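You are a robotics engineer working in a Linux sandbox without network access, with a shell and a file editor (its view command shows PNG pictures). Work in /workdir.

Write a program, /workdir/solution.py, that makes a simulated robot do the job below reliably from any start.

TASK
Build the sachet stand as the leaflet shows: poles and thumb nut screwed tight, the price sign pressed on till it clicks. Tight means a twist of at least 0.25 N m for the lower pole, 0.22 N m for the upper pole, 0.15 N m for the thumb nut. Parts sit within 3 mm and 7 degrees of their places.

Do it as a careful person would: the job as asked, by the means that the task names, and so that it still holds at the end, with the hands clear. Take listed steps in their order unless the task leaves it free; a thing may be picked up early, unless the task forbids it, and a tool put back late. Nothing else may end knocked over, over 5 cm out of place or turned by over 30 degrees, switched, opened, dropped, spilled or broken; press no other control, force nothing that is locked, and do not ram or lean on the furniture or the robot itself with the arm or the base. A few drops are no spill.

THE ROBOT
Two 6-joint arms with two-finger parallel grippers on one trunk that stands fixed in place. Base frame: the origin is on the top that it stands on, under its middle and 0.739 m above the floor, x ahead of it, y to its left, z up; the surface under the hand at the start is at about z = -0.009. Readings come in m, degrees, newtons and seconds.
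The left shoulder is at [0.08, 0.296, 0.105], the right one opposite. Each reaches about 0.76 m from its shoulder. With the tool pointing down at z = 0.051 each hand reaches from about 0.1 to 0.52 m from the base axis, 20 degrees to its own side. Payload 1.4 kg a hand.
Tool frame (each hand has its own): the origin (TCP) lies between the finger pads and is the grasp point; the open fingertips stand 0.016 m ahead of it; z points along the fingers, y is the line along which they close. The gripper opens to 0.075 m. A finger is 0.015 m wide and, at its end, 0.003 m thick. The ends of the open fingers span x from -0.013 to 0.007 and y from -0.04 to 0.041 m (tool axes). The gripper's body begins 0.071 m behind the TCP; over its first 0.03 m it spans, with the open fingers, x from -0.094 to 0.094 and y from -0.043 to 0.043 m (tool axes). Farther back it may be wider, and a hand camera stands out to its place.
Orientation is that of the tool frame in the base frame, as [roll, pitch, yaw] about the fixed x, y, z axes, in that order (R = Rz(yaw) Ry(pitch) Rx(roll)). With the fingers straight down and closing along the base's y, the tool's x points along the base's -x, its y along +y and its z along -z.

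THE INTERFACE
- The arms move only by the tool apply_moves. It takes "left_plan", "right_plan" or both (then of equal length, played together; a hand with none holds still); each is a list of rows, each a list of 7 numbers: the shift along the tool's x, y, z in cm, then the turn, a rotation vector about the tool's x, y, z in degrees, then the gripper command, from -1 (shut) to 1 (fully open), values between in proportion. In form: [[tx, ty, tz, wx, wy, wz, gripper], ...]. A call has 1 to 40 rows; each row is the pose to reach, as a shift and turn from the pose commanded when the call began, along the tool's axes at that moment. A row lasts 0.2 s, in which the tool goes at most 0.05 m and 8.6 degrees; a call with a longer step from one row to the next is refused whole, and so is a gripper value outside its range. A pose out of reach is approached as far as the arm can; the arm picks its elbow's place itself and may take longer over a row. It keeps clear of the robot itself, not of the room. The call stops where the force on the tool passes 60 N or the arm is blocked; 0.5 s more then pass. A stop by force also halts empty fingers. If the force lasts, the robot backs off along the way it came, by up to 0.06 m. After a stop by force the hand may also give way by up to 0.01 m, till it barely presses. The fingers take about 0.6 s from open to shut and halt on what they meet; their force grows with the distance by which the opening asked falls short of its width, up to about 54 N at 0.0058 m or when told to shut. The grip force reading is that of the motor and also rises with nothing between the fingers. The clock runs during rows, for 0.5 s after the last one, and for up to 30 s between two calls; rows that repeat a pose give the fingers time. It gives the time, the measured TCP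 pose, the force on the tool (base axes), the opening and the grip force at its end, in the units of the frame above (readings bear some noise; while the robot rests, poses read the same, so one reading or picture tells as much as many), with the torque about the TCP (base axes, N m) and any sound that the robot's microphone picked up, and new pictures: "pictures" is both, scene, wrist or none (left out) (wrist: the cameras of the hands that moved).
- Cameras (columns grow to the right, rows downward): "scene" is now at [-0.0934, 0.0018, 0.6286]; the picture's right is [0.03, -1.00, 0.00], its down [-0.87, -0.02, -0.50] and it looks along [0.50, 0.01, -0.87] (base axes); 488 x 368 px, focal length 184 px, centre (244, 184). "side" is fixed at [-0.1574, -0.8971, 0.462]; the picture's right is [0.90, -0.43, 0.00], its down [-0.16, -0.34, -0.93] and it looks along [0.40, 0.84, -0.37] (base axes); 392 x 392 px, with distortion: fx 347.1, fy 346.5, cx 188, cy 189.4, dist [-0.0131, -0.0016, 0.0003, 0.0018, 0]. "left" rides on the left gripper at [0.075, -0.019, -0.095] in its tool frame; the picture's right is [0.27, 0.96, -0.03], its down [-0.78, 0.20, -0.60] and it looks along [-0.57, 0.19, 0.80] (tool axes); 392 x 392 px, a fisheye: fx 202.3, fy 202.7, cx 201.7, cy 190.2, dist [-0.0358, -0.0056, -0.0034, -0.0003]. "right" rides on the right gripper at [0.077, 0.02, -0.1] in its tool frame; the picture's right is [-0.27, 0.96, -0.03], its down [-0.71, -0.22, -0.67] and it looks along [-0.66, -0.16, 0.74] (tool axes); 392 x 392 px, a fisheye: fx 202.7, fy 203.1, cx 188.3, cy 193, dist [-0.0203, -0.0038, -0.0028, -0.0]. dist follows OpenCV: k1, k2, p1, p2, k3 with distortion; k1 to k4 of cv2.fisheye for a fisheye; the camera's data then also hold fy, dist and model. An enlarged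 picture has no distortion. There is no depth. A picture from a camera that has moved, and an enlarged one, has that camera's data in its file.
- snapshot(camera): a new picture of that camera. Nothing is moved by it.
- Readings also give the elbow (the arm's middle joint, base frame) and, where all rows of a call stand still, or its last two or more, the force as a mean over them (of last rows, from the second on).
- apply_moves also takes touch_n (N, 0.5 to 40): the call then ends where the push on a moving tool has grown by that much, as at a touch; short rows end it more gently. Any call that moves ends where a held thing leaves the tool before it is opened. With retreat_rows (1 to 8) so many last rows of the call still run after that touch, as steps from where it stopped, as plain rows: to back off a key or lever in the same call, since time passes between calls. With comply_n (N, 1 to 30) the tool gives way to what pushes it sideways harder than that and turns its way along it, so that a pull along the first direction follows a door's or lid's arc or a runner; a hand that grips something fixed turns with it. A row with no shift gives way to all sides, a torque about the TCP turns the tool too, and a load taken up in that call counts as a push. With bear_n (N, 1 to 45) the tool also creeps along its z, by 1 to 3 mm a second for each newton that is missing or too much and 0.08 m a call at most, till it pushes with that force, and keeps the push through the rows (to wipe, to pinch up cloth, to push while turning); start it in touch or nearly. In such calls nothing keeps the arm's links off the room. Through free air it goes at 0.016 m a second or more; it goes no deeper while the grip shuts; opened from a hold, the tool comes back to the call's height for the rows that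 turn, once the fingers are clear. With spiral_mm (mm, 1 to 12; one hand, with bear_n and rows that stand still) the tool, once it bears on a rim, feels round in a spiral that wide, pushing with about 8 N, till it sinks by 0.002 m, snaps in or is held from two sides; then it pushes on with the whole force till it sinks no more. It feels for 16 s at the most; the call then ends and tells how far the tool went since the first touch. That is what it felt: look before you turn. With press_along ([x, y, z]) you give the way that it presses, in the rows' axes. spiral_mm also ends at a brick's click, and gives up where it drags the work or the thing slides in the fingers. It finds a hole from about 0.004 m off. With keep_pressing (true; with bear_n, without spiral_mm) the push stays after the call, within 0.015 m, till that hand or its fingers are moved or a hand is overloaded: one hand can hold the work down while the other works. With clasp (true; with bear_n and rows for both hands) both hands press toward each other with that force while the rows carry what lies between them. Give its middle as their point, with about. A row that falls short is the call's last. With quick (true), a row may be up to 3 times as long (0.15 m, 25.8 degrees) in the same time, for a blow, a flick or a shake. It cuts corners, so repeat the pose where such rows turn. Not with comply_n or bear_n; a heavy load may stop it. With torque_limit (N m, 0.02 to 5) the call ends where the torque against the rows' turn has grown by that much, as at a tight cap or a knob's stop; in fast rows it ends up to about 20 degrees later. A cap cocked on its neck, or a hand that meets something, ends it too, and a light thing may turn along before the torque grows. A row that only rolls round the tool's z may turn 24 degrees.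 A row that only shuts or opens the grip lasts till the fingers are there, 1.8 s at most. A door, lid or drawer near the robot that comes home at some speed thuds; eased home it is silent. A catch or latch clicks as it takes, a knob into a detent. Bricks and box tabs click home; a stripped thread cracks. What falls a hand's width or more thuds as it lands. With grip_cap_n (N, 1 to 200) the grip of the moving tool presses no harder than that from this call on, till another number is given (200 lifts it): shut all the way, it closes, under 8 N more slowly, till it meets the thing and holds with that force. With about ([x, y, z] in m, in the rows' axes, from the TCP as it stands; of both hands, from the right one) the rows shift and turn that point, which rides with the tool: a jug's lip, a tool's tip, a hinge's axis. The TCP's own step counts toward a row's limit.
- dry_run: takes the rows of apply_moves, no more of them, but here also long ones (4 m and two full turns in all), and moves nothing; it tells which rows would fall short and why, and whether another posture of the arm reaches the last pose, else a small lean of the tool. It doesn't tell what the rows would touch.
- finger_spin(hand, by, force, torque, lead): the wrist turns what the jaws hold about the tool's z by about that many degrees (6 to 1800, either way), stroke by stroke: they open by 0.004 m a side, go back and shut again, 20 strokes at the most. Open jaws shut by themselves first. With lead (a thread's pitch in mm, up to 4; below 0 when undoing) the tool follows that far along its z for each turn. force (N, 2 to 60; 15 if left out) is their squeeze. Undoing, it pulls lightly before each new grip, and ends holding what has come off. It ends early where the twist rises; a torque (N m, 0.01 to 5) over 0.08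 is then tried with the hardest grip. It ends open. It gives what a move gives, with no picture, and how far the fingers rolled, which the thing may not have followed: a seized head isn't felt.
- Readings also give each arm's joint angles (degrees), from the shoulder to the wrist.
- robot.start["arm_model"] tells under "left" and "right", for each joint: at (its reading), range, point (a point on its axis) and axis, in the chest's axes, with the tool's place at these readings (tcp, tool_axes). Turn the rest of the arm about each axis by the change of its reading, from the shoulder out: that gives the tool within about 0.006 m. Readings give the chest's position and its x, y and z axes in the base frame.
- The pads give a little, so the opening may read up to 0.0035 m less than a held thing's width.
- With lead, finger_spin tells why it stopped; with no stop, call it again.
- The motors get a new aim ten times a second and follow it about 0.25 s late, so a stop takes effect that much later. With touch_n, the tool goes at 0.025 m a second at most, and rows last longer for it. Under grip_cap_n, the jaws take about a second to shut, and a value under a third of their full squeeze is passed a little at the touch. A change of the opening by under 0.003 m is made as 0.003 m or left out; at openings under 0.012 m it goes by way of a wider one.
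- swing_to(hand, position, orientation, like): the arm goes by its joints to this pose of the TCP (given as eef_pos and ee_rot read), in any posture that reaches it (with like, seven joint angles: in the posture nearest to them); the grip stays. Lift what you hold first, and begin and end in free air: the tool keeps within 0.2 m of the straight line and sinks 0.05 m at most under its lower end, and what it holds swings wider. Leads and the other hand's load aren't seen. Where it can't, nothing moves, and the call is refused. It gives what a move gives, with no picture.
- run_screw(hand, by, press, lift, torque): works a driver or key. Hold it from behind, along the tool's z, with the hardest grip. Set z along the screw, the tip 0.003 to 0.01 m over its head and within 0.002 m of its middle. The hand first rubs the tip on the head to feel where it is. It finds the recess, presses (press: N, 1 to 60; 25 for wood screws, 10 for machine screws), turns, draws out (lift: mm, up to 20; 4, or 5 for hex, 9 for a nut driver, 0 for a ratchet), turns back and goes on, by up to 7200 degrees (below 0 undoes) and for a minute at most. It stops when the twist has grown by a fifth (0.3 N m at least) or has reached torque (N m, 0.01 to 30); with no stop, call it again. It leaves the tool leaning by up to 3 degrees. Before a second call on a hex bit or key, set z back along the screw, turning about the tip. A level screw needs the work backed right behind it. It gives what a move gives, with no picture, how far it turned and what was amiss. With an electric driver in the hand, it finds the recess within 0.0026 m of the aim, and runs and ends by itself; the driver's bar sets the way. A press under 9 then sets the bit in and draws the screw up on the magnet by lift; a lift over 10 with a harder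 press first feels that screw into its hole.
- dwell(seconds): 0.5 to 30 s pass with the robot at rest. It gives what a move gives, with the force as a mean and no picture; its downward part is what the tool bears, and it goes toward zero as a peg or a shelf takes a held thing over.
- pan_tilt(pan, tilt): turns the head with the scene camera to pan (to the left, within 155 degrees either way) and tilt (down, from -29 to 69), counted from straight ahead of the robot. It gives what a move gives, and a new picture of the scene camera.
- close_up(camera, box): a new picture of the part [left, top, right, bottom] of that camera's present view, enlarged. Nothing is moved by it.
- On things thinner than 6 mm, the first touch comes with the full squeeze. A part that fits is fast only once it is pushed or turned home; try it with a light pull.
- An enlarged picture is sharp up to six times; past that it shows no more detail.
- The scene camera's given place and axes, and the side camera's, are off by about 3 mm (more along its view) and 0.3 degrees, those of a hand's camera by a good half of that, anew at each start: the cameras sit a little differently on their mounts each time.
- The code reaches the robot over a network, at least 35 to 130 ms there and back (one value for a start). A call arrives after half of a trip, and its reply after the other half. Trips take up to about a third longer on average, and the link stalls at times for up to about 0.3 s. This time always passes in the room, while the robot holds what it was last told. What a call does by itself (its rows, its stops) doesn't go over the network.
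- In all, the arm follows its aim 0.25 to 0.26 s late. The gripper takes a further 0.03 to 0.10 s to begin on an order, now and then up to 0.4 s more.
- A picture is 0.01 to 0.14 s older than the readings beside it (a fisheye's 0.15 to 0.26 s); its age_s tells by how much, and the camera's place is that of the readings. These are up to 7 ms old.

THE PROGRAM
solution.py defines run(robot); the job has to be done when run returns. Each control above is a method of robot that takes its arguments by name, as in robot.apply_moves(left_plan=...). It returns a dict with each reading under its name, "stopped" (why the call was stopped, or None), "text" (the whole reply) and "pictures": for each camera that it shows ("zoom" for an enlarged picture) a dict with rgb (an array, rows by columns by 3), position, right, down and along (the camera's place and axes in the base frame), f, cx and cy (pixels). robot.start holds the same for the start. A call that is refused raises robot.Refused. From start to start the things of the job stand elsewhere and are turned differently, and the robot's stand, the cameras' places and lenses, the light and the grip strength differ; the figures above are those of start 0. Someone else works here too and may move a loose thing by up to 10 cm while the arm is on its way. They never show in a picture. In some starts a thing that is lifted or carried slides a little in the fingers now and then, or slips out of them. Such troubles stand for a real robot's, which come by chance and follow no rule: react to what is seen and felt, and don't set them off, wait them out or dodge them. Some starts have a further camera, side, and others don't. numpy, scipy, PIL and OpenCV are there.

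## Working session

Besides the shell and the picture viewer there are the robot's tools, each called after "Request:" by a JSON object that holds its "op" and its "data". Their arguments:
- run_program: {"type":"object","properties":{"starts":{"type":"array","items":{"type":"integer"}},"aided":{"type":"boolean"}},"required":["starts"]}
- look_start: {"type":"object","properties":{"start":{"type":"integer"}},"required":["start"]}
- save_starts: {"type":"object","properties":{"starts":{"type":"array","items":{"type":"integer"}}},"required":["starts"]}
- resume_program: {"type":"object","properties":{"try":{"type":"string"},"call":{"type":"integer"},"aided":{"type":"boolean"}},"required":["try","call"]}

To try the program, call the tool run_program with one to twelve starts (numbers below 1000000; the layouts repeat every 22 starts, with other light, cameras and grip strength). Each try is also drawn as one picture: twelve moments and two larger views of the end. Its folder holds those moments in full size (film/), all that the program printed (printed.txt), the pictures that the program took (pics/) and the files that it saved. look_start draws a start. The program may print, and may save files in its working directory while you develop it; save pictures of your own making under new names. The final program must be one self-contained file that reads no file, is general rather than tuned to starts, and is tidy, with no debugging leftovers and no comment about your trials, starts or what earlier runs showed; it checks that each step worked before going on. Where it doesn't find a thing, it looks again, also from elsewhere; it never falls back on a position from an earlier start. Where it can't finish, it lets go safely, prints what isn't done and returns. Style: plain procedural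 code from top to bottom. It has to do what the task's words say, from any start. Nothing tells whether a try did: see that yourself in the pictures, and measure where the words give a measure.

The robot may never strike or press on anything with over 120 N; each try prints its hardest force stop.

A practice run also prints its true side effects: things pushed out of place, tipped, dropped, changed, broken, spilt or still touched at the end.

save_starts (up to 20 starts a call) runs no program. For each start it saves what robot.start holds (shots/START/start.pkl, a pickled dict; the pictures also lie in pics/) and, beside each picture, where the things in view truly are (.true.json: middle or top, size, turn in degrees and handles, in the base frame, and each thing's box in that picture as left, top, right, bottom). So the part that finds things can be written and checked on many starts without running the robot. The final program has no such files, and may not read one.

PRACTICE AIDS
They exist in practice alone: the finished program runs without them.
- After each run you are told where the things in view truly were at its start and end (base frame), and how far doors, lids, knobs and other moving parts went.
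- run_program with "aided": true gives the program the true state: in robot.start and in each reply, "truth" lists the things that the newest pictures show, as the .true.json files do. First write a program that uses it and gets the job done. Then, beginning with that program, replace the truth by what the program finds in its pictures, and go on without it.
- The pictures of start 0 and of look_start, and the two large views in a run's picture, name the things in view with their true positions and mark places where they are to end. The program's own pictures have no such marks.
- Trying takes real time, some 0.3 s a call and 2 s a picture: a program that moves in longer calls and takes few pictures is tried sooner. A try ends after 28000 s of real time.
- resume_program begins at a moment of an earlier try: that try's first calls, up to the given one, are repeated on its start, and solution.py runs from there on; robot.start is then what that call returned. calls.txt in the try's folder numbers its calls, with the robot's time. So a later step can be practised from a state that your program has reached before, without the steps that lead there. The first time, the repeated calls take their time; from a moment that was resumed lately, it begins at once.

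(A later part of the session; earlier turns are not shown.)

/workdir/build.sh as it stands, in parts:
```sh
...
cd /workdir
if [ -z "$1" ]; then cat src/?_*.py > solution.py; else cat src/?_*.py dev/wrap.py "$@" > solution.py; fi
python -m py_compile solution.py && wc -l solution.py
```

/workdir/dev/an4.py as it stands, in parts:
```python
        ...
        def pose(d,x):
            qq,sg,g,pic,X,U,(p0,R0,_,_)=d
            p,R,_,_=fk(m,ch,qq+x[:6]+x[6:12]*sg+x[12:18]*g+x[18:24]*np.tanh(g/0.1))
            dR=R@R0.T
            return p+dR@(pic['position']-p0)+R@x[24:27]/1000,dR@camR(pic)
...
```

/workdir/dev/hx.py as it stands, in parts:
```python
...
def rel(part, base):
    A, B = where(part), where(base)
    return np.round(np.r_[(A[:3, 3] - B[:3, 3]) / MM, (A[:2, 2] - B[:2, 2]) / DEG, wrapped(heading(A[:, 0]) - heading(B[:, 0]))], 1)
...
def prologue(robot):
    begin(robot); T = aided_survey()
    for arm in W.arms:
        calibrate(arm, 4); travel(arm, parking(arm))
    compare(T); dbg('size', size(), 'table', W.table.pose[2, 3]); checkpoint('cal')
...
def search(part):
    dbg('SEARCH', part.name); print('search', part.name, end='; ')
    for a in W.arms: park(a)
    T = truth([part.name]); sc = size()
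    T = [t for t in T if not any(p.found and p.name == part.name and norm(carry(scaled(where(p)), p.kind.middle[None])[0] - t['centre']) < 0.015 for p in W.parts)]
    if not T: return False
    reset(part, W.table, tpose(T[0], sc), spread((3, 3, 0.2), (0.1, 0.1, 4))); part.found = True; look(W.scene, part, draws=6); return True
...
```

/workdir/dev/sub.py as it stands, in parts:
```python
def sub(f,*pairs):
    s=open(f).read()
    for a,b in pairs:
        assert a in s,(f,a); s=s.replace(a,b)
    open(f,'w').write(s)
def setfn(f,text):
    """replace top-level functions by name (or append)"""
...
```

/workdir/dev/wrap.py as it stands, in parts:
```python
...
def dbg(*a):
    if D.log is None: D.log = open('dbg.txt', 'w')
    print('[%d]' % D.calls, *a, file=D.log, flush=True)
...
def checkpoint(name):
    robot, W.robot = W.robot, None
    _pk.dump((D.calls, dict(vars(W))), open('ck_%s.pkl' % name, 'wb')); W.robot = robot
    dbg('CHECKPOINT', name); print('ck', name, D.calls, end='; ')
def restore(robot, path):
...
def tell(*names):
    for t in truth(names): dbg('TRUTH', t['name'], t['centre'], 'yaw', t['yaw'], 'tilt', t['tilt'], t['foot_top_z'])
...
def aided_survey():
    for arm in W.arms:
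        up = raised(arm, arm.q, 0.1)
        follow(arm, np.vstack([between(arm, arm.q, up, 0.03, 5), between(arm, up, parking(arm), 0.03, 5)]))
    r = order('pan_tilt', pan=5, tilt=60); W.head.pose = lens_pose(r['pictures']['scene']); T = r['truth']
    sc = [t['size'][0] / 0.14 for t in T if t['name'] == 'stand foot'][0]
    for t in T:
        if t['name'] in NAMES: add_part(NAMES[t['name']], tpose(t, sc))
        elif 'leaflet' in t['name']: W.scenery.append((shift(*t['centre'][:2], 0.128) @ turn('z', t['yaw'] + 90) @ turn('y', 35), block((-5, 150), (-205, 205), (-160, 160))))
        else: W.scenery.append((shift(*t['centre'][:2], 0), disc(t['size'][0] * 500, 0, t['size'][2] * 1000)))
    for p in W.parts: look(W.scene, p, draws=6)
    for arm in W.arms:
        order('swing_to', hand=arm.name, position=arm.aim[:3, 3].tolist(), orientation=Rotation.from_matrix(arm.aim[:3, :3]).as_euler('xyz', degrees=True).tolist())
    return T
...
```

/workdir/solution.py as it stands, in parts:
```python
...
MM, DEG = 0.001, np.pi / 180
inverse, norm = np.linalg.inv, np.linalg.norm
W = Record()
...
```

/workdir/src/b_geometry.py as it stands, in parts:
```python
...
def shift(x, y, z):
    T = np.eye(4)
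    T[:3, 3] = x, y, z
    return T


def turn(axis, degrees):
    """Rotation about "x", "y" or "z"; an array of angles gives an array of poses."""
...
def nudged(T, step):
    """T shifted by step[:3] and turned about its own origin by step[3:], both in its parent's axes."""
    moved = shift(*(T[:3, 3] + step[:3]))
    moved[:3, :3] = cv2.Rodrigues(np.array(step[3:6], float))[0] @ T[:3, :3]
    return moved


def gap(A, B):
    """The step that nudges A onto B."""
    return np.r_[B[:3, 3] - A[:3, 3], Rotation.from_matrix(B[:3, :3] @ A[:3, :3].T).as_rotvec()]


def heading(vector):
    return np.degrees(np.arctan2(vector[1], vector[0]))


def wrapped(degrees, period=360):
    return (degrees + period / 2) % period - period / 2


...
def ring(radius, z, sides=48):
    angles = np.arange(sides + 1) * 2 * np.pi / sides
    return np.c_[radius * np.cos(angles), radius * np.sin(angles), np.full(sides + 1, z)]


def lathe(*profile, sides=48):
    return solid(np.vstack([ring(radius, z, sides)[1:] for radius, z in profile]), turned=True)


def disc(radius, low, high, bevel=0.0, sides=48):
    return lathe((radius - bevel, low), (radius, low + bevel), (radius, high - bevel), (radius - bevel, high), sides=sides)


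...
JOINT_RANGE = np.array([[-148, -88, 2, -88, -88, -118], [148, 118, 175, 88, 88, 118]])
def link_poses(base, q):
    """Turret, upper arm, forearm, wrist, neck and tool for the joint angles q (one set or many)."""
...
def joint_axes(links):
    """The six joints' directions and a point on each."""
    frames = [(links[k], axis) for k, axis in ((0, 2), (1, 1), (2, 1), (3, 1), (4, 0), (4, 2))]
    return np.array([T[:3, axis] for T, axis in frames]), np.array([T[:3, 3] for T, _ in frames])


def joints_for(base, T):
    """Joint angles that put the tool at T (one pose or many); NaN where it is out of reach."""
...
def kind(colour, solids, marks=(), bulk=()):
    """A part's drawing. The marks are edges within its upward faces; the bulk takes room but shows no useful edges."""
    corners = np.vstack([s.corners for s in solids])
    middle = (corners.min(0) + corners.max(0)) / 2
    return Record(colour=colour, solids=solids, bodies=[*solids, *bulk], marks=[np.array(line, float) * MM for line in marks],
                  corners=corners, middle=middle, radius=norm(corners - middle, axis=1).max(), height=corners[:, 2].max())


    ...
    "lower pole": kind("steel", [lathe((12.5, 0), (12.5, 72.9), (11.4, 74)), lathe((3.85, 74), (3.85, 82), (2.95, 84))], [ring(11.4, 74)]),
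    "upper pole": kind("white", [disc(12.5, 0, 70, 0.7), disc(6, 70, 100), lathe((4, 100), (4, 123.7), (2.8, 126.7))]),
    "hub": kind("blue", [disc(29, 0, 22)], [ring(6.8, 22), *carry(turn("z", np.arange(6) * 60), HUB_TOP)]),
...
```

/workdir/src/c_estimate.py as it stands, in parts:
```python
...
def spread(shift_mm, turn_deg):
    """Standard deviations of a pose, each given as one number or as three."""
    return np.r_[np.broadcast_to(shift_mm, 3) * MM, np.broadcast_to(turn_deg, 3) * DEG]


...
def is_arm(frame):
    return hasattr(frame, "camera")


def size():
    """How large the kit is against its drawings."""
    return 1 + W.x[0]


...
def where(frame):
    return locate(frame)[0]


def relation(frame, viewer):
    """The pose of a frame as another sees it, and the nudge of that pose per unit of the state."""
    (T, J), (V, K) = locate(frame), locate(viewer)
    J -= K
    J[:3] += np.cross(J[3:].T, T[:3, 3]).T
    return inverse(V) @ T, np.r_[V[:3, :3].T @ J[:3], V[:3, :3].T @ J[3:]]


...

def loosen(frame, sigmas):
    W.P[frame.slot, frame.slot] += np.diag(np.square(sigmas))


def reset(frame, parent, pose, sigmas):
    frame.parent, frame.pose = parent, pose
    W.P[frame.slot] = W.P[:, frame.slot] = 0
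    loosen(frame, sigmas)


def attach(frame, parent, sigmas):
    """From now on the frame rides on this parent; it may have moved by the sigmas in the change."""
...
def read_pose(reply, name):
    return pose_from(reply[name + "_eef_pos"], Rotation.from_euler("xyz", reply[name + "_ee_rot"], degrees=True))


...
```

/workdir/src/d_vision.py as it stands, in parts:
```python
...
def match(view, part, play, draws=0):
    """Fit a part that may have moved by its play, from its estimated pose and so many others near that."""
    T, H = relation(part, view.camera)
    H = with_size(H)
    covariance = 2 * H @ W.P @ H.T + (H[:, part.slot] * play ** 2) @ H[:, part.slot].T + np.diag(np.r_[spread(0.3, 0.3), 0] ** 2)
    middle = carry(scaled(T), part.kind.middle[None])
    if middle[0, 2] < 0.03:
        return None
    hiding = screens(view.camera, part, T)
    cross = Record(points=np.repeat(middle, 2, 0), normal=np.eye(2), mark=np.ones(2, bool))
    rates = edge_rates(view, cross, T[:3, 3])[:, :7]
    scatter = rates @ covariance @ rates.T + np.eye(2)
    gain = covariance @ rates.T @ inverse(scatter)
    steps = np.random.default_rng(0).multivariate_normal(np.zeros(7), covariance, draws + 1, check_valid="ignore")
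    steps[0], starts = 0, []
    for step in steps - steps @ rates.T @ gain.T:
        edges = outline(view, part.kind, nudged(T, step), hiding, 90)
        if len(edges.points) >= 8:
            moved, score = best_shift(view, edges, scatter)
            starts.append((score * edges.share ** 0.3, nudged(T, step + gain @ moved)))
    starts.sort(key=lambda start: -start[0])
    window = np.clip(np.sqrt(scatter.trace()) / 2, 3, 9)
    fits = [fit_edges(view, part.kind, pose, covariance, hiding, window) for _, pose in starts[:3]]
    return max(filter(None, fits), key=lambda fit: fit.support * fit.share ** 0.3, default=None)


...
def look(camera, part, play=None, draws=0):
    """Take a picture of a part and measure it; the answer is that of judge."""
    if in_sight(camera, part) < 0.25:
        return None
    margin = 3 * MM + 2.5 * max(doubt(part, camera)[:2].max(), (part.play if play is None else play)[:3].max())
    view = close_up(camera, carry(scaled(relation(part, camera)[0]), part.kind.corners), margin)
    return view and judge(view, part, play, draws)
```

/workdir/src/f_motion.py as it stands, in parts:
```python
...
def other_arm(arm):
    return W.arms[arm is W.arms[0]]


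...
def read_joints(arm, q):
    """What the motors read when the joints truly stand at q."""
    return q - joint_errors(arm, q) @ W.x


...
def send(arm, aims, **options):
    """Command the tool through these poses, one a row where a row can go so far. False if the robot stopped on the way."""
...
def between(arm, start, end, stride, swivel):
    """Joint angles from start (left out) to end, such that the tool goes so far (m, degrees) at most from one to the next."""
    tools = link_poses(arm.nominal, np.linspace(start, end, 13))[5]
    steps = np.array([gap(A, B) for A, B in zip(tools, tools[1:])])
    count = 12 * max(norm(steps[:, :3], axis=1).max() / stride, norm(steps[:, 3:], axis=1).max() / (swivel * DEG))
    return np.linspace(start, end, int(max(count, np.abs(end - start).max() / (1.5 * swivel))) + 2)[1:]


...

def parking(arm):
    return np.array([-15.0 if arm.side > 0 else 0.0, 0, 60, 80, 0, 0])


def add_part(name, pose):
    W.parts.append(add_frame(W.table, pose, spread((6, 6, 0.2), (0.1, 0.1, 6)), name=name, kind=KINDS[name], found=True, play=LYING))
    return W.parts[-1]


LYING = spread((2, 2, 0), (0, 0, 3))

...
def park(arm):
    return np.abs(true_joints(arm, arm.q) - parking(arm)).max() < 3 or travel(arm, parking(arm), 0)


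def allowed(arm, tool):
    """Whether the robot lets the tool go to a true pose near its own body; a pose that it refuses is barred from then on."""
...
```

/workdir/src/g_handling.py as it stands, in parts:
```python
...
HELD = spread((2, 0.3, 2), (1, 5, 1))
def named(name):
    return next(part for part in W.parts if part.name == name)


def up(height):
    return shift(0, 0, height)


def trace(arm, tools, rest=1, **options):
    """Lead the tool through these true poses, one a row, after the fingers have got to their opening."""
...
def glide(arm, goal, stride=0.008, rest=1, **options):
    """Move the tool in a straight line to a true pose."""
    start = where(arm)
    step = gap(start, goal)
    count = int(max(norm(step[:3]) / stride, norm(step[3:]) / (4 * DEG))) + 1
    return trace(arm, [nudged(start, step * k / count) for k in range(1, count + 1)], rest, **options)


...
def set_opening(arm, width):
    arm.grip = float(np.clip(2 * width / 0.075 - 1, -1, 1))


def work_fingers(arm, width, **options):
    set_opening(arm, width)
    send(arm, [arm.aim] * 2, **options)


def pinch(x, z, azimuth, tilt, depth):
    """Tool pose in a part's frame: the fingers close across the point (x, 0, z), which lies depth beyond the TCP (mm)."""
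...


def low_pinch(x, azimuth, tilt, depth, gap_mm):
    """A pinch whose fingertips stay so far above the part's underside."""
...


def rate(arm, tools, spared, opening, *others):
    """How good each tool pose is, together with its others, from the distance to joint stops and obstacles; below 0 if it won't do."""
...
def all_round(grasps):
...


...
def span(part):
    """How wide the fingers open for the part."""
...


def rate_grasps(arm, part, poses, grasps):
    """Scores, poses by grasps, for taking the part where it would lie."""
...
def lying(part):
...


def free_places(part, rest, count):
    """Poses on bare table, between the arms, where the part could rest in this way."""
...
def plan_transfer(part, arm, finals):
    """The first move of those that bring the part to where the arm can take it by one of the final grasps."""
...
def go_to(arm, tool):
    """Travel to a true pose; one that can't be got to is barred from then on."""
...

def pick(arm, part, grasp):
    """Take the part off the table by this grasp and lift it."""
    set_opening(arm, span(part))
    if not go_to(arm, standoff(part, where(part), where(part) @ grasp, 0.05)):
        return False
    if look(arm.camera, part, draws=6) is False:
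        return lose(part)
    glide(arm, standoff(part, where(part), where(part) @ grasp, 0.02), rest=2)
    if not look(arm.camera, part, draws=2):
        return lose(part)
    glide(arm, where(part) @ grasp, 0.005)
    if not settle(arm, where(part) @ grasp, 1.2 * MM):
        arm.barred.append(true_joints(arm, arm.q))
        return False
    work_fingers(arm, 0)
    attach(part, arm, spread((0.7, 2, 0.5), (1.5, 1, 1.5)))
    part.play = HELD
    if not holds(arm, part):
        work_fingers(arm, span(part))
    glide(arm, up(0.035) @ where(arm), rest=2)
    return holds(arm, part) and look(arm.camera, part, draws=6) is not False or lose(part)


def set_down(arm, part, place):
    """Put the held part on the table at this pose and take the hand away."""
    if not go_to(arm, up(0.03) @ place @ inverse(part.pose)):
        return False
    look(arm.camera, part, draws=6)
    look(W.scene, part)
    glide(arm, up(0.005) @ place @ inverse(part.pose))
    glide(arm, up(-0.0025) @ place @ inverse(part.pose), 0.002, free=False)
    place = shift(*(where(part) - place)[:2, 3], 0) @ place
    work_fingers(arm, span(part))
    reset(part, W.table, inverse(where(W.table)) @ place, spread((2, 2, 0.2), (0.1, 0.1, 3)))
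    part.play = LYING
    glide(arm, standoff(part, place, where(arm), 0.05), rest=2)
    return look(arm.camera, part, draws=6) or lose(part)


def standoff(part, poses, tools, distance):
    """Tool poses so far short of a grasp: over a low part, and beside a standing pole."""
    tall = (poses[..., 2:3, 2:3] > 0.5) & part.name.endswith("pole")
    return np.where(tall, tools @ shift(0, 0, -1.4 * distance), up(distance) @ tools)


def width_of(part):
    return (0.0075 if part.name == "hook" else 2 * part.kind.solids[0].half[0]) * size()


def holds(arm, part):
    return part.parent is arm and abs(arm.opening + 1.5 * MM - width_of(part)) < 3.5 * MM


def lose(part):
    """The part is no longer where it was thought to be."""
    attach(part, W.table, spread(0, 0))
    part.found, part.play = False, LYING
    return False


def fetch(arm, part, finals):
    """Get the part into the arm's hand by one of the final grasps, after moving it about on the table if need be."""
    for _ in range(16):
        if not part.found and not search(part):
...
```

View /workdir/tmp/a.png

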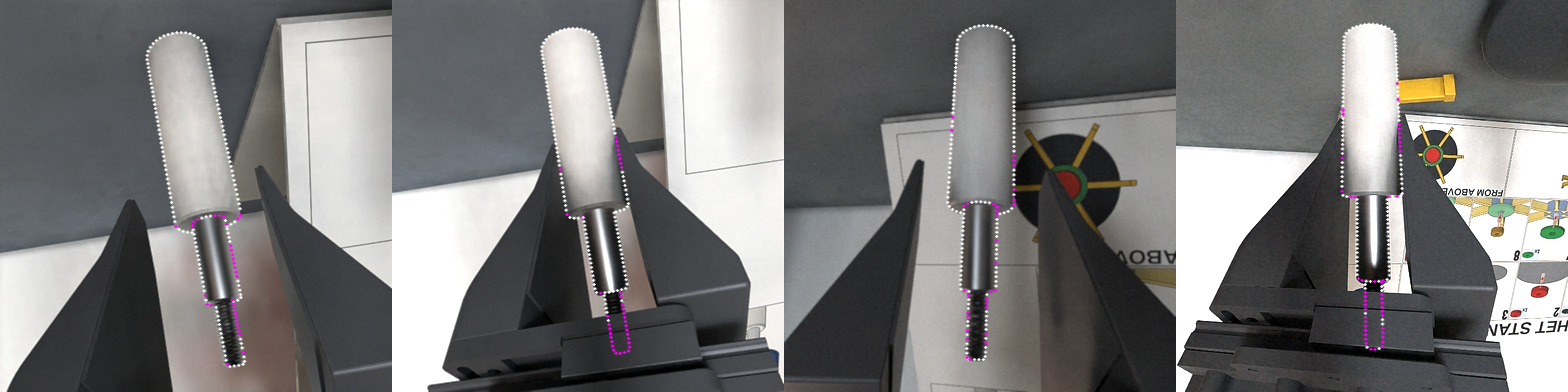

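```bash
cd /workdir && cat > tmp/x.py <<'E'
import sys; sys.path.insert(0,'dev')
from sub import *
sub('src/b_geometry.py',('''kind("white", [disc(12.5, 0, 70, 0.7), disc(6, 70, 100), lathe((4, 100), (4, 123.7), (2.8, 126.7))]),''',
'''kind("steel", [lathe((12.5, 0), (12.5, 73.1), (11.6, 74)), lathe((6.25, 74), (6.25, 104.1), (5.8, 104.6)),
                                 lathe((3.3, 104.6), (3.3, 125), (2.95, 126.7))], [ring(11.6, 74)]),'''))
setfn('src/c_estimate.py','''
def loosen(frame, sigmas):
    W.P[frame.slot, frame.slot] += slack(frame, sigmas)
''')
sub('src/c_estimate.py',('def loosen(','''def slack(frame, sigmas):
    """Covariance of a move by these sigmas; what a hand holds turns about the fingertips."""
    root = np.diag(sigmas)
    if is_arm(frame.parent):
        root[:3, 3:] = np.cross(root[3:, 3:], frame.pose[:3, 3]).T
    return root @ root.T


def loosen('''))
sub('src/d_vision.py',('(H[:, part.slot] * play ** 2) @ H[:, part.slot].T + np.diag(np.r_[spread(0.3, 0.3), 0] ** 2)','H[:, part.slot] @ slack(part, play) @ H[:, part.slot].T\n    covariance += np.diag(np.r_[spread(0.3, 0.3), 0] ** 2)'))
setfn('src/f_motion.py','''
def parking(arm):
    """Joint angles that fold the arm out of the other's way."""
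    return np.array([-12.0, -25, 85, 80, 0, 0])


def lookout(arm):
    """Joint angles that leave the head a good view of the table."""
    return np.array([-15.0 if arm.side > 0 else 0.0, 0, 60, 80, 0, 0])
''')
sub('dev/wrap.py',('between(arm, up, parking(arm)','between(arm, up, lookout(arm)'))
sub('src/g_handling.py',('''    attach(part, arm, spread((0.7, 2, 0.5), (1.5, 1, 1.5)))
    part.play = HELD
''','''    attach(part, arm, spread((0.7, 0.8, 0.5), 0.8))
    off = gap(np.eye(4), part.pose @ grasp)
    part.pose, part.play, part.grasp = nudged(np.eye(4), off * [1, 0, 1, 0, 1, 0]) @ inverse(grasp), HELD, grasp
'''),('''    return holds(arm, part) and look(arm.camera, part, draws=6) is not False or lose(part)
''','''    return check_grip(arm, part)
'''),('def pick(','''def check_grip(arm, part):
    """See how the part sits in the fingers, where it may have slid. False if it has left them."""
    if not holds(arm, part):
        return lose(part)
    loosen(part, HELD / 5)
    if not look(arm.camera, part, draws=4):
        look(arm.camera, part, 3 * HELD, 30)
    return True


def slid(part):
    """Whether the held part has moved so far in the fingers that it has to be taken anew."""
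    off = gap(np.eye(4), part.pose @ part.grasp)
    return norm(off[:3]) > 5 * MM or part.pose[:3, 2] @ part.grasp[2, :3] < np.cos(9 * DEG)


def let_go(arm, part):
    """Take the load off the arm, then open the fingers: first a little, so that they steady the part, then wide."""
    send(arm, [read_pose(W.reply, arm.name)] * 2)
    work_fingers(arm, max(width_of(part) + 4 * MM, 0.0125))
    work_fingers(arm, span(part))


def pick('''))
setfn('src/g_handling.py','''
def set_down(arm, part, place):
    """Put the held part on the table at this pose and take the hand away."""
    if not go_to(arm, up(0.03) @ place @ inverse(part.pose)) or not check_grip(arm, part):
        return False
    look(W.scene, part)
    glide(arm, up(0.005) @ place @ inverse(part.pose))
    glide(arm, up(-0.002) @ place @ inverse(part.pose), 0.002, free=False)
    place = shift(*(where(part) - place)[:2, 3], 0) @ place
    let_go(arm, part)
    reset(part, W.table, inverse(where(W.table)) @ place, spread((2, 2, 0.2), (0.1, 0.1, 3)))
    part.play = LYING
    glide(arm, standoff(part, place, where(arm), 0.05), rest=2)
    return look(arm.camera, part, draws=6) or lose(part)


def put_away(arm):
    """Set down whatever the arm holds, on any bare spot that it can get to."""
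    for part in W.parts:
        for _ in range(6):
            if part.parent is arm and check_grip(arm, part):
                rests = [np.eye(4)] + [lying(part)] * part.name.endswith("pole")
                spin = turn("z", 0 if part.name == "hook" else 90 - heading(part.pose[1]))
                places = np.vstack([free_places(part, rest, 80) for rest in rests]) @ spin
                place = places[rate_grasps(arm, part, places, inverse(part.pose)[None]).argmax()]
                if allowed(arm, place @ inverse(part.pose)):
                    set_down(arm, part, place)
    return not any(part.parent is arm for part in W.parts)


def recheck(spot):
    """Look whether the loose parts round a spot, and the tall one, are still where they were."""
    for part in W.parts:
        if part.found and part.parent is W.table and part.name != "foot":
            if (norm(where(part)[:2, 3] - spot[:2]) < 0.15 or part.name == "upper pole") and look(W.scene, part, draws=2) is False:
                lose(part)
                search(part)
                return False
    return True


def fetch(arm, part, finals):
    """Get the part into the arm's hand by one of the final grasps, after moving it about on the table if need be."""
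    if part.parent is arm and check_grip(arm, part) and not slid(part):
        return True
    for attempt in range(24):
        if not all(map(put_away, W.arms)) or not (part.found or search(part)):
            return False
        scores = rate_grasps(arm, part, where(part), finals)[0]
        plan = None if scores.max() > 2.2 else plan_transfer(part, arm, finals)
        if plan is None or plan[0] < scores.max():
            plan = scores.max(), arm, finals[scores.argmax()], None
        score, mover, grasp, place = plan
        dbg('PLAN', part.name, round(score, 1), mover.name, grasp[2, 2].round(2), place is not None and np.r_[place[:3, 3], place[2, 2]])
        poses = [where(part)] + [place] * (place is not None)
        if score < 0 or not park(other_arm(mover)) or not all(allowed(mover, pose @ grasp) for pose in poses):
            continue
        if (attempt > 12 or recheck(poses[-1][:3, 3] if len(poses) > 1 else np.ones(2))) and pick(mover, part, grasp):
            if place is not None:
                set_down(mover, part, place)
            elif not slid(part):
                return True
    return False
''')
E
python tmp/x.py
cat > src/h_steps.py <<'E'


# ---------------------------------------------------------------- joining

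TIP, SHOULDER, PITCH = 232.7, 210.6, 1.25
STACK = {
    "collar": Record(edges=(42, 32), seat=18, grasps=[low_pinch(0, 0, tilt, 10, 2.5) for tilt in (10, 20, 30)]),
    "lower pole": Record(edges=(42,), thread=38, seat=32, torque=0.25, grasps=[pinch(0, 58, 0, 10, 3)]),
    "upper pole": Record(edges=(116,), thread=112, seat=106, torque=0.22, grasps=[pinch(0, 57, 0, 35, 5)]),
    "hub": Record(edges=(TIP, SHOULDER), seat=180, grasps=[low_pinch(0, 0, 33, 9, 5)]),
    "cover": Record(edges=(TIP, SHOULDER), seat=202, grasps=[low_pinch(1, 0, 33, 12, 1)]),
    "nut": Record(edges=(TIP,), thread=220, seat=SHOULDER, torque=0.15, grasps=[low_pinch(1, 0, 35, 12, 3)]),
    "sign": Record(edges=(TIP,), seat=222.7, grasps=[low_pinch(0, 0, 33, 6, 6)]),
}
STIFFNESS = np.array([1.4, 1.4, 1.4, 0.175, 0.175, 0.175])  # N m per degree
MOUNTED = spread((0.3, 0.3, 0.5), (0.5, 0.5, 4))


def on_axis(height):
    """The foot's frame, raised to a height of the drawings."""
    return where(named("foot")) @ up(height * MM * size())


def height_of(part):
    return relation(part, named("foot"))[0][2, 3] / (MM * size())


def stand():
    """The foot and all that is on it, from the bottom up."""
    built = [part for part in W.parts if part.parent is named("foot") or part.parent is named("hub")]
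    return [named("foot")] + sorted(built, key=height_of)


def outward(arm):
    """The direction from the arm's base to the stand, in degrees about the foot's axis."""
    return heading((on_axis(0) - arm.base.pose)[:, 3]) - heading(on_axis(0)[:, 0])


def sight_stand(cameras, drift=0.3):
    """Measure the top of the stand, which may have drifted by so many mm. False if it isn't there."""
    loosen(named("foot"), spread((drift, drift, 0), 0))
    tops = [part for part in stand() if part.name != "hook"][-2:]
    answers = [look(camera, part, draws=4) for camera in cameras for part in tops]
    return True in answers or False not in answers


def find_stand():
    """Make sure of the stand's place from afar."""
    return sight_stand([W.scene], 1) or sight_stand([W.scene], 6) or lose(named("foot")) or search(named("foot"))


def hover(arm, part, goal):
    """Bring the held part to just over the pose that goal() gives, correcting by sight."""
    if not go_to(arm, up(0.025) @ goal() @ inverse(part.pose)):
        return False
    for lift in (0.01, 0.003):
        if not check_grip(arm, part) or slid(part) or not sight_stand((arm.camera, W.scene)):
            return False
        look(W.scene, part)
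        glide(arm, up(lift) @ goal() @ inverse(part.pose), 0.003, rest=2)
    return check_grip(arm, part)


def spiral(radius, rows=38, loops=3):
    """Small shifts that wind out to the radius and come back to the middle."""
    along = np.linspace(0, 1, rows)
    out, angle = radius * np.interp(along, [0, 0.1, 0.85, 1], [0, 0.4, 1, 0]), 2 * np.pi * (loops * along + W.random.uniform())
    return np.array([shift(x, y, 0) for x, y in zip(out * np.cos(angle), out * np.sin(angle))])


def look_anew(arm, part, tool):
    """Lift the held part off what it has caught on, to this tool pose, and measure both again."""
    glide(arm, tool, 0.002, rest=2)
    if not check_grip(arm, part):
        return False
    look(W.scene, part)
    return sight_stand((arm.camera, W.scene), 1)


def pass_edge(arm, part, spin, edge):
    """Lower the held part over an edge of the stud, feeling round for the hole where it catches."""
    def tool(height):
        return on_axis(edge + height) @ spin @ inverse(part.pose)

    for attempt in range(8):
        if attempt % 2:
            trace(arm, spiral((2.5 + attempt / 2) * MM) @ tool(-4), free=False)
        elif attempt and not look_anew(arm, part, tool(3)):
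            return False
        glide(arm, tool(-5.5), 0.002, free=False)
        dbg('EDGE', part.name, edge, attempt, rel(part, named('foot')), height_of(part))
        if height_of(part) < edge - 2.5:
            return holds(arm, part) or lose(part)
    return False


def rate_turns(arm, tool, angles, opening, lift=0.0):
    """Scores for a tool pose, given in the foot's frame, turned about the stand's axis by each of the angles."""
    tools = on_axis(0) @ turn("z", angles) @ tool
    return rate(arm, tools, stand(), opening, up(lift) @ tools)


def stroke(arm, tool, opening, lift=0.0):
    """The longest run of such turns that the arm can make, clockwise."""
    angles = outward(arm) - heading(-tool[:, 0]) + np.arange(100, -101, -5)
    able = dict(zip(angles, rate_turns(arm, tool, angles, opening, lift) > 0))
    return np.array(max((list(run) for ok, run in itertools.groupby(angles, able.get) if ok), key=len, default=[]))


def thread_on(arm, part, choose):
    """Fetch a part and get it over the stud, turned by the angle that choose() gives. Returns that turn, or None."""
    job = STACK[part.name]
    if not fetch(arm, part, all_round(job.grasps)) or not find_stand():
        return None
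    angles = stroke(arm, up(job.edges[0] * MM * size()) @ inverse(part.pose), span(part), 0.025)
    if not len(angles):
        put_away(arm)
        return None
    spin = turn("z", choose(angles))
    if hover(arm, part, lambda: on_axis(job.edges[0]) @ spin):
        if all(pass_edge(arm, part, spin, edge) for edge in job.edges):
            return spin
        glide(arm, up((job.edges[0] + 20 - height_of(part)) * MM) @ where(arm), 0.003, rest=2)
    return None


def middle_of(angles):
    return angles.mean()


def mount(arm, part, height):
    """Let go of a part that now rides on the stud."""
    spin = turn("z", heading(relation(part, named("foot"))[0][:, 0]))
    let_go(arm, part)
    reset(part, named("foot"), up(height * MM * size()) @ spin, MOUNTED)
    part.play = MOUNTED


def withdraw(arm):
    glide(arm, where(arm) @ shift(0, 0, -0.04), rest=2)


def is_seated(arm, part):
    """Look at a mounted part, and tell whether it is down on its seat."""
    loosen(named("foot"), spread((0.7, 0.7, 0), 0))
    loosen(part, spread((0, 0, 1), 0))
    seen = sight_stand((arm.camera, W.scene))
    dbg('HEIGHT', part.name, seen, height_of(part) - STACK[part.name].seat)
    return seen and height_of(part) < STACK[part.name].seat + 2.5


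def slip_on(arm, name):
    """Put the collar, the hub or the cover on."""
    part, seat = named(name), STACK[name].seat
    if part.parent is not named("foot"):
        spin = thread_on(arm, part, middle_of)
        if spin is None:
            return False
        for _ in range(12):
            height = height_of(part)
            if height < seat + 1.5:
                break
            tool = on_axis(max(height - 12, seat - 3)) @ spin @ inverse(part.pose)
            glide(arm, tool, 0.002, free=False)
            if height_of(part) > max(height - 2, seat + 1.5):
                trace(arm, spiral(2 * MM, 14, 1) @ tool, free=False)
        dbg('SEAT', height_of(part) - seat)
        if name == "hub":
            swivel(arm, wrapped(slot_place(arm) - heading(relation(part, named("foot"))[0][:, 0]), 60))
        mount(arm, part, seat)
        withdraw(arm)
    return is_seated(arm, part)


def swivel(arm, angle):
    """Turn the tool about the stand's axis."""
    tool = up(1 * MM) @ inverse(on_axis(0)) @ where(arm)
    return trace(arm, on_axis(0) @ turn("z", np.linspace(0, angle, int(abs(angle) / 4) + 2)) @ tool, free=False)


def twist(arm):
    """The torque that the tool feels about the stand's axis, against a clockwise turn."""
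    lever = (where(arm) - on_axis(0))[:3, 3]
    return W.reply[arm.name + "_ft_torque"][2] + np.cross(lever, W.reply[arm.name + "_contact_force"])[2]


def bear(arm, tool, force):
    """Aim the motors so that the tool, held at this true pose, presses straight down the stand's axis with the force."""
    q = joints_for(arm.base.pose, tool)
    axes, pivots = joint_axes(link_poses(arm.base.pose, q))
    lead = -force * np.cross(axes, on_axis(0)[:3, 3] - pivots)[:, 2] / STIFFNESS
    aim = np.clip(read_joints(arm, q) + lead, *JOINT_RANGE)
    return send(arm, link_poses(arm.nominal, np.linspace(joints_for(arm.nominal, arm.aim), aim, 3)[[1, 2, 2, 2]])[5])


def tighten(arm, torque):
    """With the hardest grip, turn on by single degrees till the twist is well over the torque. Returns the twist reached."""
    work_fingers(arm, 0, grip_cap_n=200)
    tool, twists = inverse(on_axis(0)) @ where(arm), []
    while len(twists) < 18 and sum(value > torque + 0.17 for value in twists) < 2 and max(twists, default=0) < torque + 0.25:
        bear(arm, on_axis(0) @ turn("z", -1 - len(twists)) @ tool, 8)
        twists.append(twist(arm))
    dbg('TIGHT', np.array(twists), W.reply[arm.name + "_contact_force"])
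    bear(arm, where(arm), 0)
    return max(twists)


def screw_on(arm, name):
    """Put a pole or the nut on its thread, run it down with a light grip that slips once it sits, and tighten it."""
    part, job = named(name), STACK[name]
    if part.parent is not named("foot"):
        spin = thread_on(arm, part, lambda angles: angles[len(angles) // 8])
        if spin is None:
            return False
        glide(arm, on_axis(job.thread - 4) @ spin @ inverse(part.pose), 0.002, free=False)
        dbg('THREAD', height_of(part) - job.thread)
        tool = up((height_of(part) - 3) * MM * size()) @ spin @ inverse(part.pose)
        angles = stroke(arm, tool, span(part))
        angles = angles - 360 * np.round(angles[:1] / 360)
        trace(arm, on_axis(0) @ turn("z", np.r_[0, angles[angles < 0]]) @ tool, free=False)
        mount(arm, part, job.thread - 0.4)
    for count in range(70):
        tool = up(height_of(part) * MM * size()) @ job.grasps[0]
        angles = stroke(arm, tool, span(part))
        if len(angles) < 6:
            return False
        sits = count > 0 and twist(arm) > 0.18 or height_of(part) < job.seat - 0.8
        now = angles.mean() + wrapped(heading(-relation(arm, named("foot"))[0][:, 0]) - angles.mean())
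        set_opening(arm, span(part))
        trace(arm, on_axis(0) @ turn("z", np.linspace(now, angles[0], int(abs(angles[0] - now) / 7) + 2)) @ tool, rest=2)
        if sits or count % 3 == 0:
            loosen(part, spread((0, 0, 0.4), (0, 0, 10)))
            if not sight_stand([arm.camera], 0.5) or height_of(part) > job.thread + 8:
                return False
        if sits and height_of(part) < job.seat + 2.5 and tighten(arm, job.torque) > job.torque + 0.1:
            let_go(arm, part)
            withdraw(arm)
            return is_seated(arm, part)
        set_opening(arm, 0)
        trace(arm, on_axis(0) @ turn("z", angles) @ tool, free=False, grip_cap_n=17 if name == "nut" else 22)
        dbg('TWIST', count, round(twist(arm), 2), 'h', round(height_of(part) - job.seat, 1), len(angles))
        if arm.opening < width_of(part) / 2:
            work_fingers(arm, span(part), grip_cap_n=200)
            withdraw(arm)
            return lose(part)
        swept = angles[0] - angles[-1]
        part.pose = up(-PITCH * MM * swept / 360) @ turn("z", -swept) @ part.pose
    return False


def press_on(arm, name):
    """Put the sign on the stud and press harder and harder till it clicks."""
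    part, seat = named(name), STACK[name].seat
    spin = thread_on(arm, part, middle_of)
    if spin is None:
        return False
    glide(arm, on_axis(seat) @ spin @ inverse(part.pose), 0.002, free=False)
    for force in range(5, 50, 5):
        if "click" in W.reply["text"]:
            break
        bear(arm, on_axis(seat + 1) @ spin @ inverse(part.pose), force)
        dbg('PRESS', force, rel(part, named('foot')), height_of(part)); tell('sign')
    clicked = "click" in W.reply["text"]
    bear(arm, on_axis(seat) @ spin @ inverse(part.pose), 0)
    mount(arm, part, seat)
    withdraw(arm)
    return is_seated(arm, part) and clicked


# ---------------------------------------------------------------- the hooks

HOOK_GRASP = low_pinch(23, 180, 30, 8, 3)
FLOOR, RIM = 4, 22


def pocket(slot, height):
    """A hook's pose in the hub's frame: in the slot at this angle, with its underside at this height."""
    return turn("z", slot) @ shift(19.55 * MM * size(), 0, height * MM * size())


def hook_tool(height):
    """The tool, in the foot's frame, that holds a hook at this height in a slot along the foot's x."""
    return up(STACK["hub"].seat * MM * size()) @ pocket(0, height) @ HOOK_GRASP


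def slot_place(arm):
    """The angle about the foot's axis where a slot is filled, so that the hook can then bring the next slot there."""
    angles = stroke(arm, hook_tool(RIM), 0.026, 0.025)
    return max(angles.mean() - 30, min(angles[-1] + 12, angles.mean())) if len(angles) else outward(arm) + 180


def free_slots():
    taken = [heading(part.pose[:, 0]) for part in W.parts if part.parent is named("hub")]
    return np.array([slot for slot in range(0, 360, 60) if all(abs(wrapped(slot - other)) > 30 for other in taken)])


def hub_angle():
    return heading(named("hub").pose[:, 0])


def leaning(share):
    """The tilt that lets one corner of a hook's head dip into its pocket first."""
    return turn("y", -8 * share) @ turn("x", 6 * share)


def rate_slots(arm):
    return rate_turns(arm, hook_tool(RIM) @ inverse(HOOK_GRASP) @ leaning(1) @ HOOK_GRASP, hub_angle() + free_slots(), 0.026, 0.025)


def sink_hook(arm, hook, slot):
    """Work the held hook's head into the pocket under it and down to the floor."""
    hub = named("hub")

    def tool(height, share=0.0):
        return where(hub) @ pocket(slot, height) @ leaning(share) @ inverse(hook.pose)

    def depth():
        return relation(hook, hub)[0][2, 3] / (MM * size())

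    state = lambda: gap(np.eye(4), inverse(where(hub) @ pocket(slot, RIM)) @ where(hook)) / spread(1, 1)
    for attempt in range(6):
        glide(arm, tool(RIM - 3.5, 1), 0.002, free=False); dbg('HOOK down', state())
        trace(arm, spiral((2.5 + attempt / 3) * MM) @ tool(RIM - 3.5, 1), rest=2, free=False)
        loosen(hub, MOUNTED)
        if not check_grip(arm, hook):
            return False
        for camera in (arm.camera, W.scene):
            look(camera, hub, draws=4)
        dbg('HOOK wiggled', state())
        if depth() < RIM - 0.8:
            trace(arm, spiral(1.5 * MM, 24, 2) @ np.array([tool(RIM - 6 + 2 * share, share) for share in np.linspace(1, 0, 24)]), free=False)
            dbg('HOOK level', state())
            stuck = 0
            while depth() > FLOOR + 1.2 and stuck < 3:
                before = depth()
                trace(arm, spiral((1 + stuck) * MM, 12, 1) @ tool(max(before - 7, FLOOR - 4)), free=False)
                stuck += depth() > before - 1
                dbg('HOOK deeper', state())
            if check_grip(arm, hook) and depth() < FLOOR + 2.5:
                return True
        loosen(hub, MOUNTED)
        if not holds(arm, hook) or not look_anew(arm, hook, tool(RIM + 5, depth() > RIM - 2)) or slid(hook):
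            break
    glide(arm, up(0.02) @ where(arm), rest=2)
    return False


def bring_slot(arm):
    """With the hub in its grasp, the hand turns the nearest free slot to where it is filled, or as near as it can."""
    hub, reach = named("hub"), stroke(arm, relation(arm, named("foot"))[0], 0.026)
    if len(free_slots()) and len(reach):
        reach = reach - 360 * np.round(reach.mean() / 360)
        wanted = wrapped(slot_place(arm) - hub_angle() - free_slots())
        angle = np.clip(wanted[np.argmin(np.abs(wanted - reach.mean()))], reach[-1], reach[0])
        swivel(arm, angle)
        hub.pose = hub.pose @ turn("z", angle)
    loosen(hub, MOUNTED)


def turn_hub(arm):
    """Turn the hub by one of its hooks, or by its rim if it has none."""
    hub = named("hub")
    holds_ = [(part, HOOK_GRASP) for part in W.parts if part.parent is hub] or [(hub, grasp) for grasp in all_round(STACK["hub"].grasps)]
    tools = np.array([where(part) @ grasp for part, grasp in holds_])
    part, grasp = holds_[rate(arm, tools, stand(), span(holds_[0][0])).argmax()]
    set_opening(arm, span(part))
    if go_to(arm, where(part) @ grasp @ shift(0, 0, -0.04)) and sight_stand([arm.camera]):
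        glide(arm, where(part) @ grasp, 0.005)
        work_fingers(arm, 0)
        bring_slot(arm)
        let_go(arm, part)
        withdraw(arm)
        sight_stand((arm.camera, W.scene))


def hang(arm, count):
    """Drop hooks into the hub's slots till it has so many."""
    hub = named("hub")
    if len(free_slots()) <= 6 - count:
        return True
    for _ in range(4):
        if rate_slots(arm).max() < 0 and put_away(arm):
            turn_hub(arm)
    loose = [part for part in W.parts if part.name == "hook" and part.parent is not hub]
    hook = max(loose, key=lambda part: (part.parent is arm, part.found and rate_grasps(arm, part, where(part), HOOK_GRASP[None]).max() + 2))
    if not fetch(arm, hook, HOOK_GRASP[None]) or not find_stand() or rate_slots(arm).max() < 0:
        return False
    off = np.abs(wrapped(hub_angle() + free_slots() - slot_place(arm)))
    slot = free_slots()[np.argmin(off + 360 * (rate_slots(arm) < 0))]
    if not hover(arm, hook, lambda: where(hub) @ pocket(slot, RIM + 1.3) @ leaning(1)) or not sink_hook(arm, hook, slot):
        return False
    reset(hook, hub, pocket(slot, FLOOR), spread((0.3, 0.3, 1), (1, 2, 1)))
    hook.play = spread(0.5, 2)
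    bring_slot(arm)
    let_go(arm, hook)
    withdraw(arm)
    sight_stand((arm.camera, W.scene))
    if not any([look(camera, hook, draws=4) for camera in (arm.camera, W.scene)]):
        return lose(hook)
    dbg('HOOK end', gap(np.eye(4), inverse(pocket(slot, FLOOR)) @ hook.pose) / spread(1, 1))
    return True


# ---------------------------------------------------------------- the job

STEPS = [(slip_on, "collar"), (screw_on, "lower pole"), (screw_on, "upper pole"), (slip_on, "hub"),
         *[(hang, count) for count in range(1, 7)], (slip_on, "cover"), (screw_on, "nut"), (press_on, "sign")]
E
cat > dev/e2.py <<'E'
def experiment(robot):
    prologue(robot); foot = named('foot'); arm = min(W.arms, key=lambda a: norm((where(foot) - a.base.pose)[:2, 3]))
    for step, what in STEPS:
        for k in range(3):
            for a in W.arms: a.barred = []
            ok = step(arm, what); dbg('STEP', what, k, ok)
            if ok or what == 'sign': break
        checkpoint(str(what).replace(' ', '_')); assert ok
    for a in W.arms: park(a)
E
sed -i "s/print('ck', name, D.calls, end='; ')/print(name[:5], D.calls, end='; ')/" dev/wrap.py
./build.sh dev/hx.py dev/e2.py && python -m pyflakes solution.py 2>&1 | head
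```

```text
1700 solution.py
python3.13: No module named pyflakes
```

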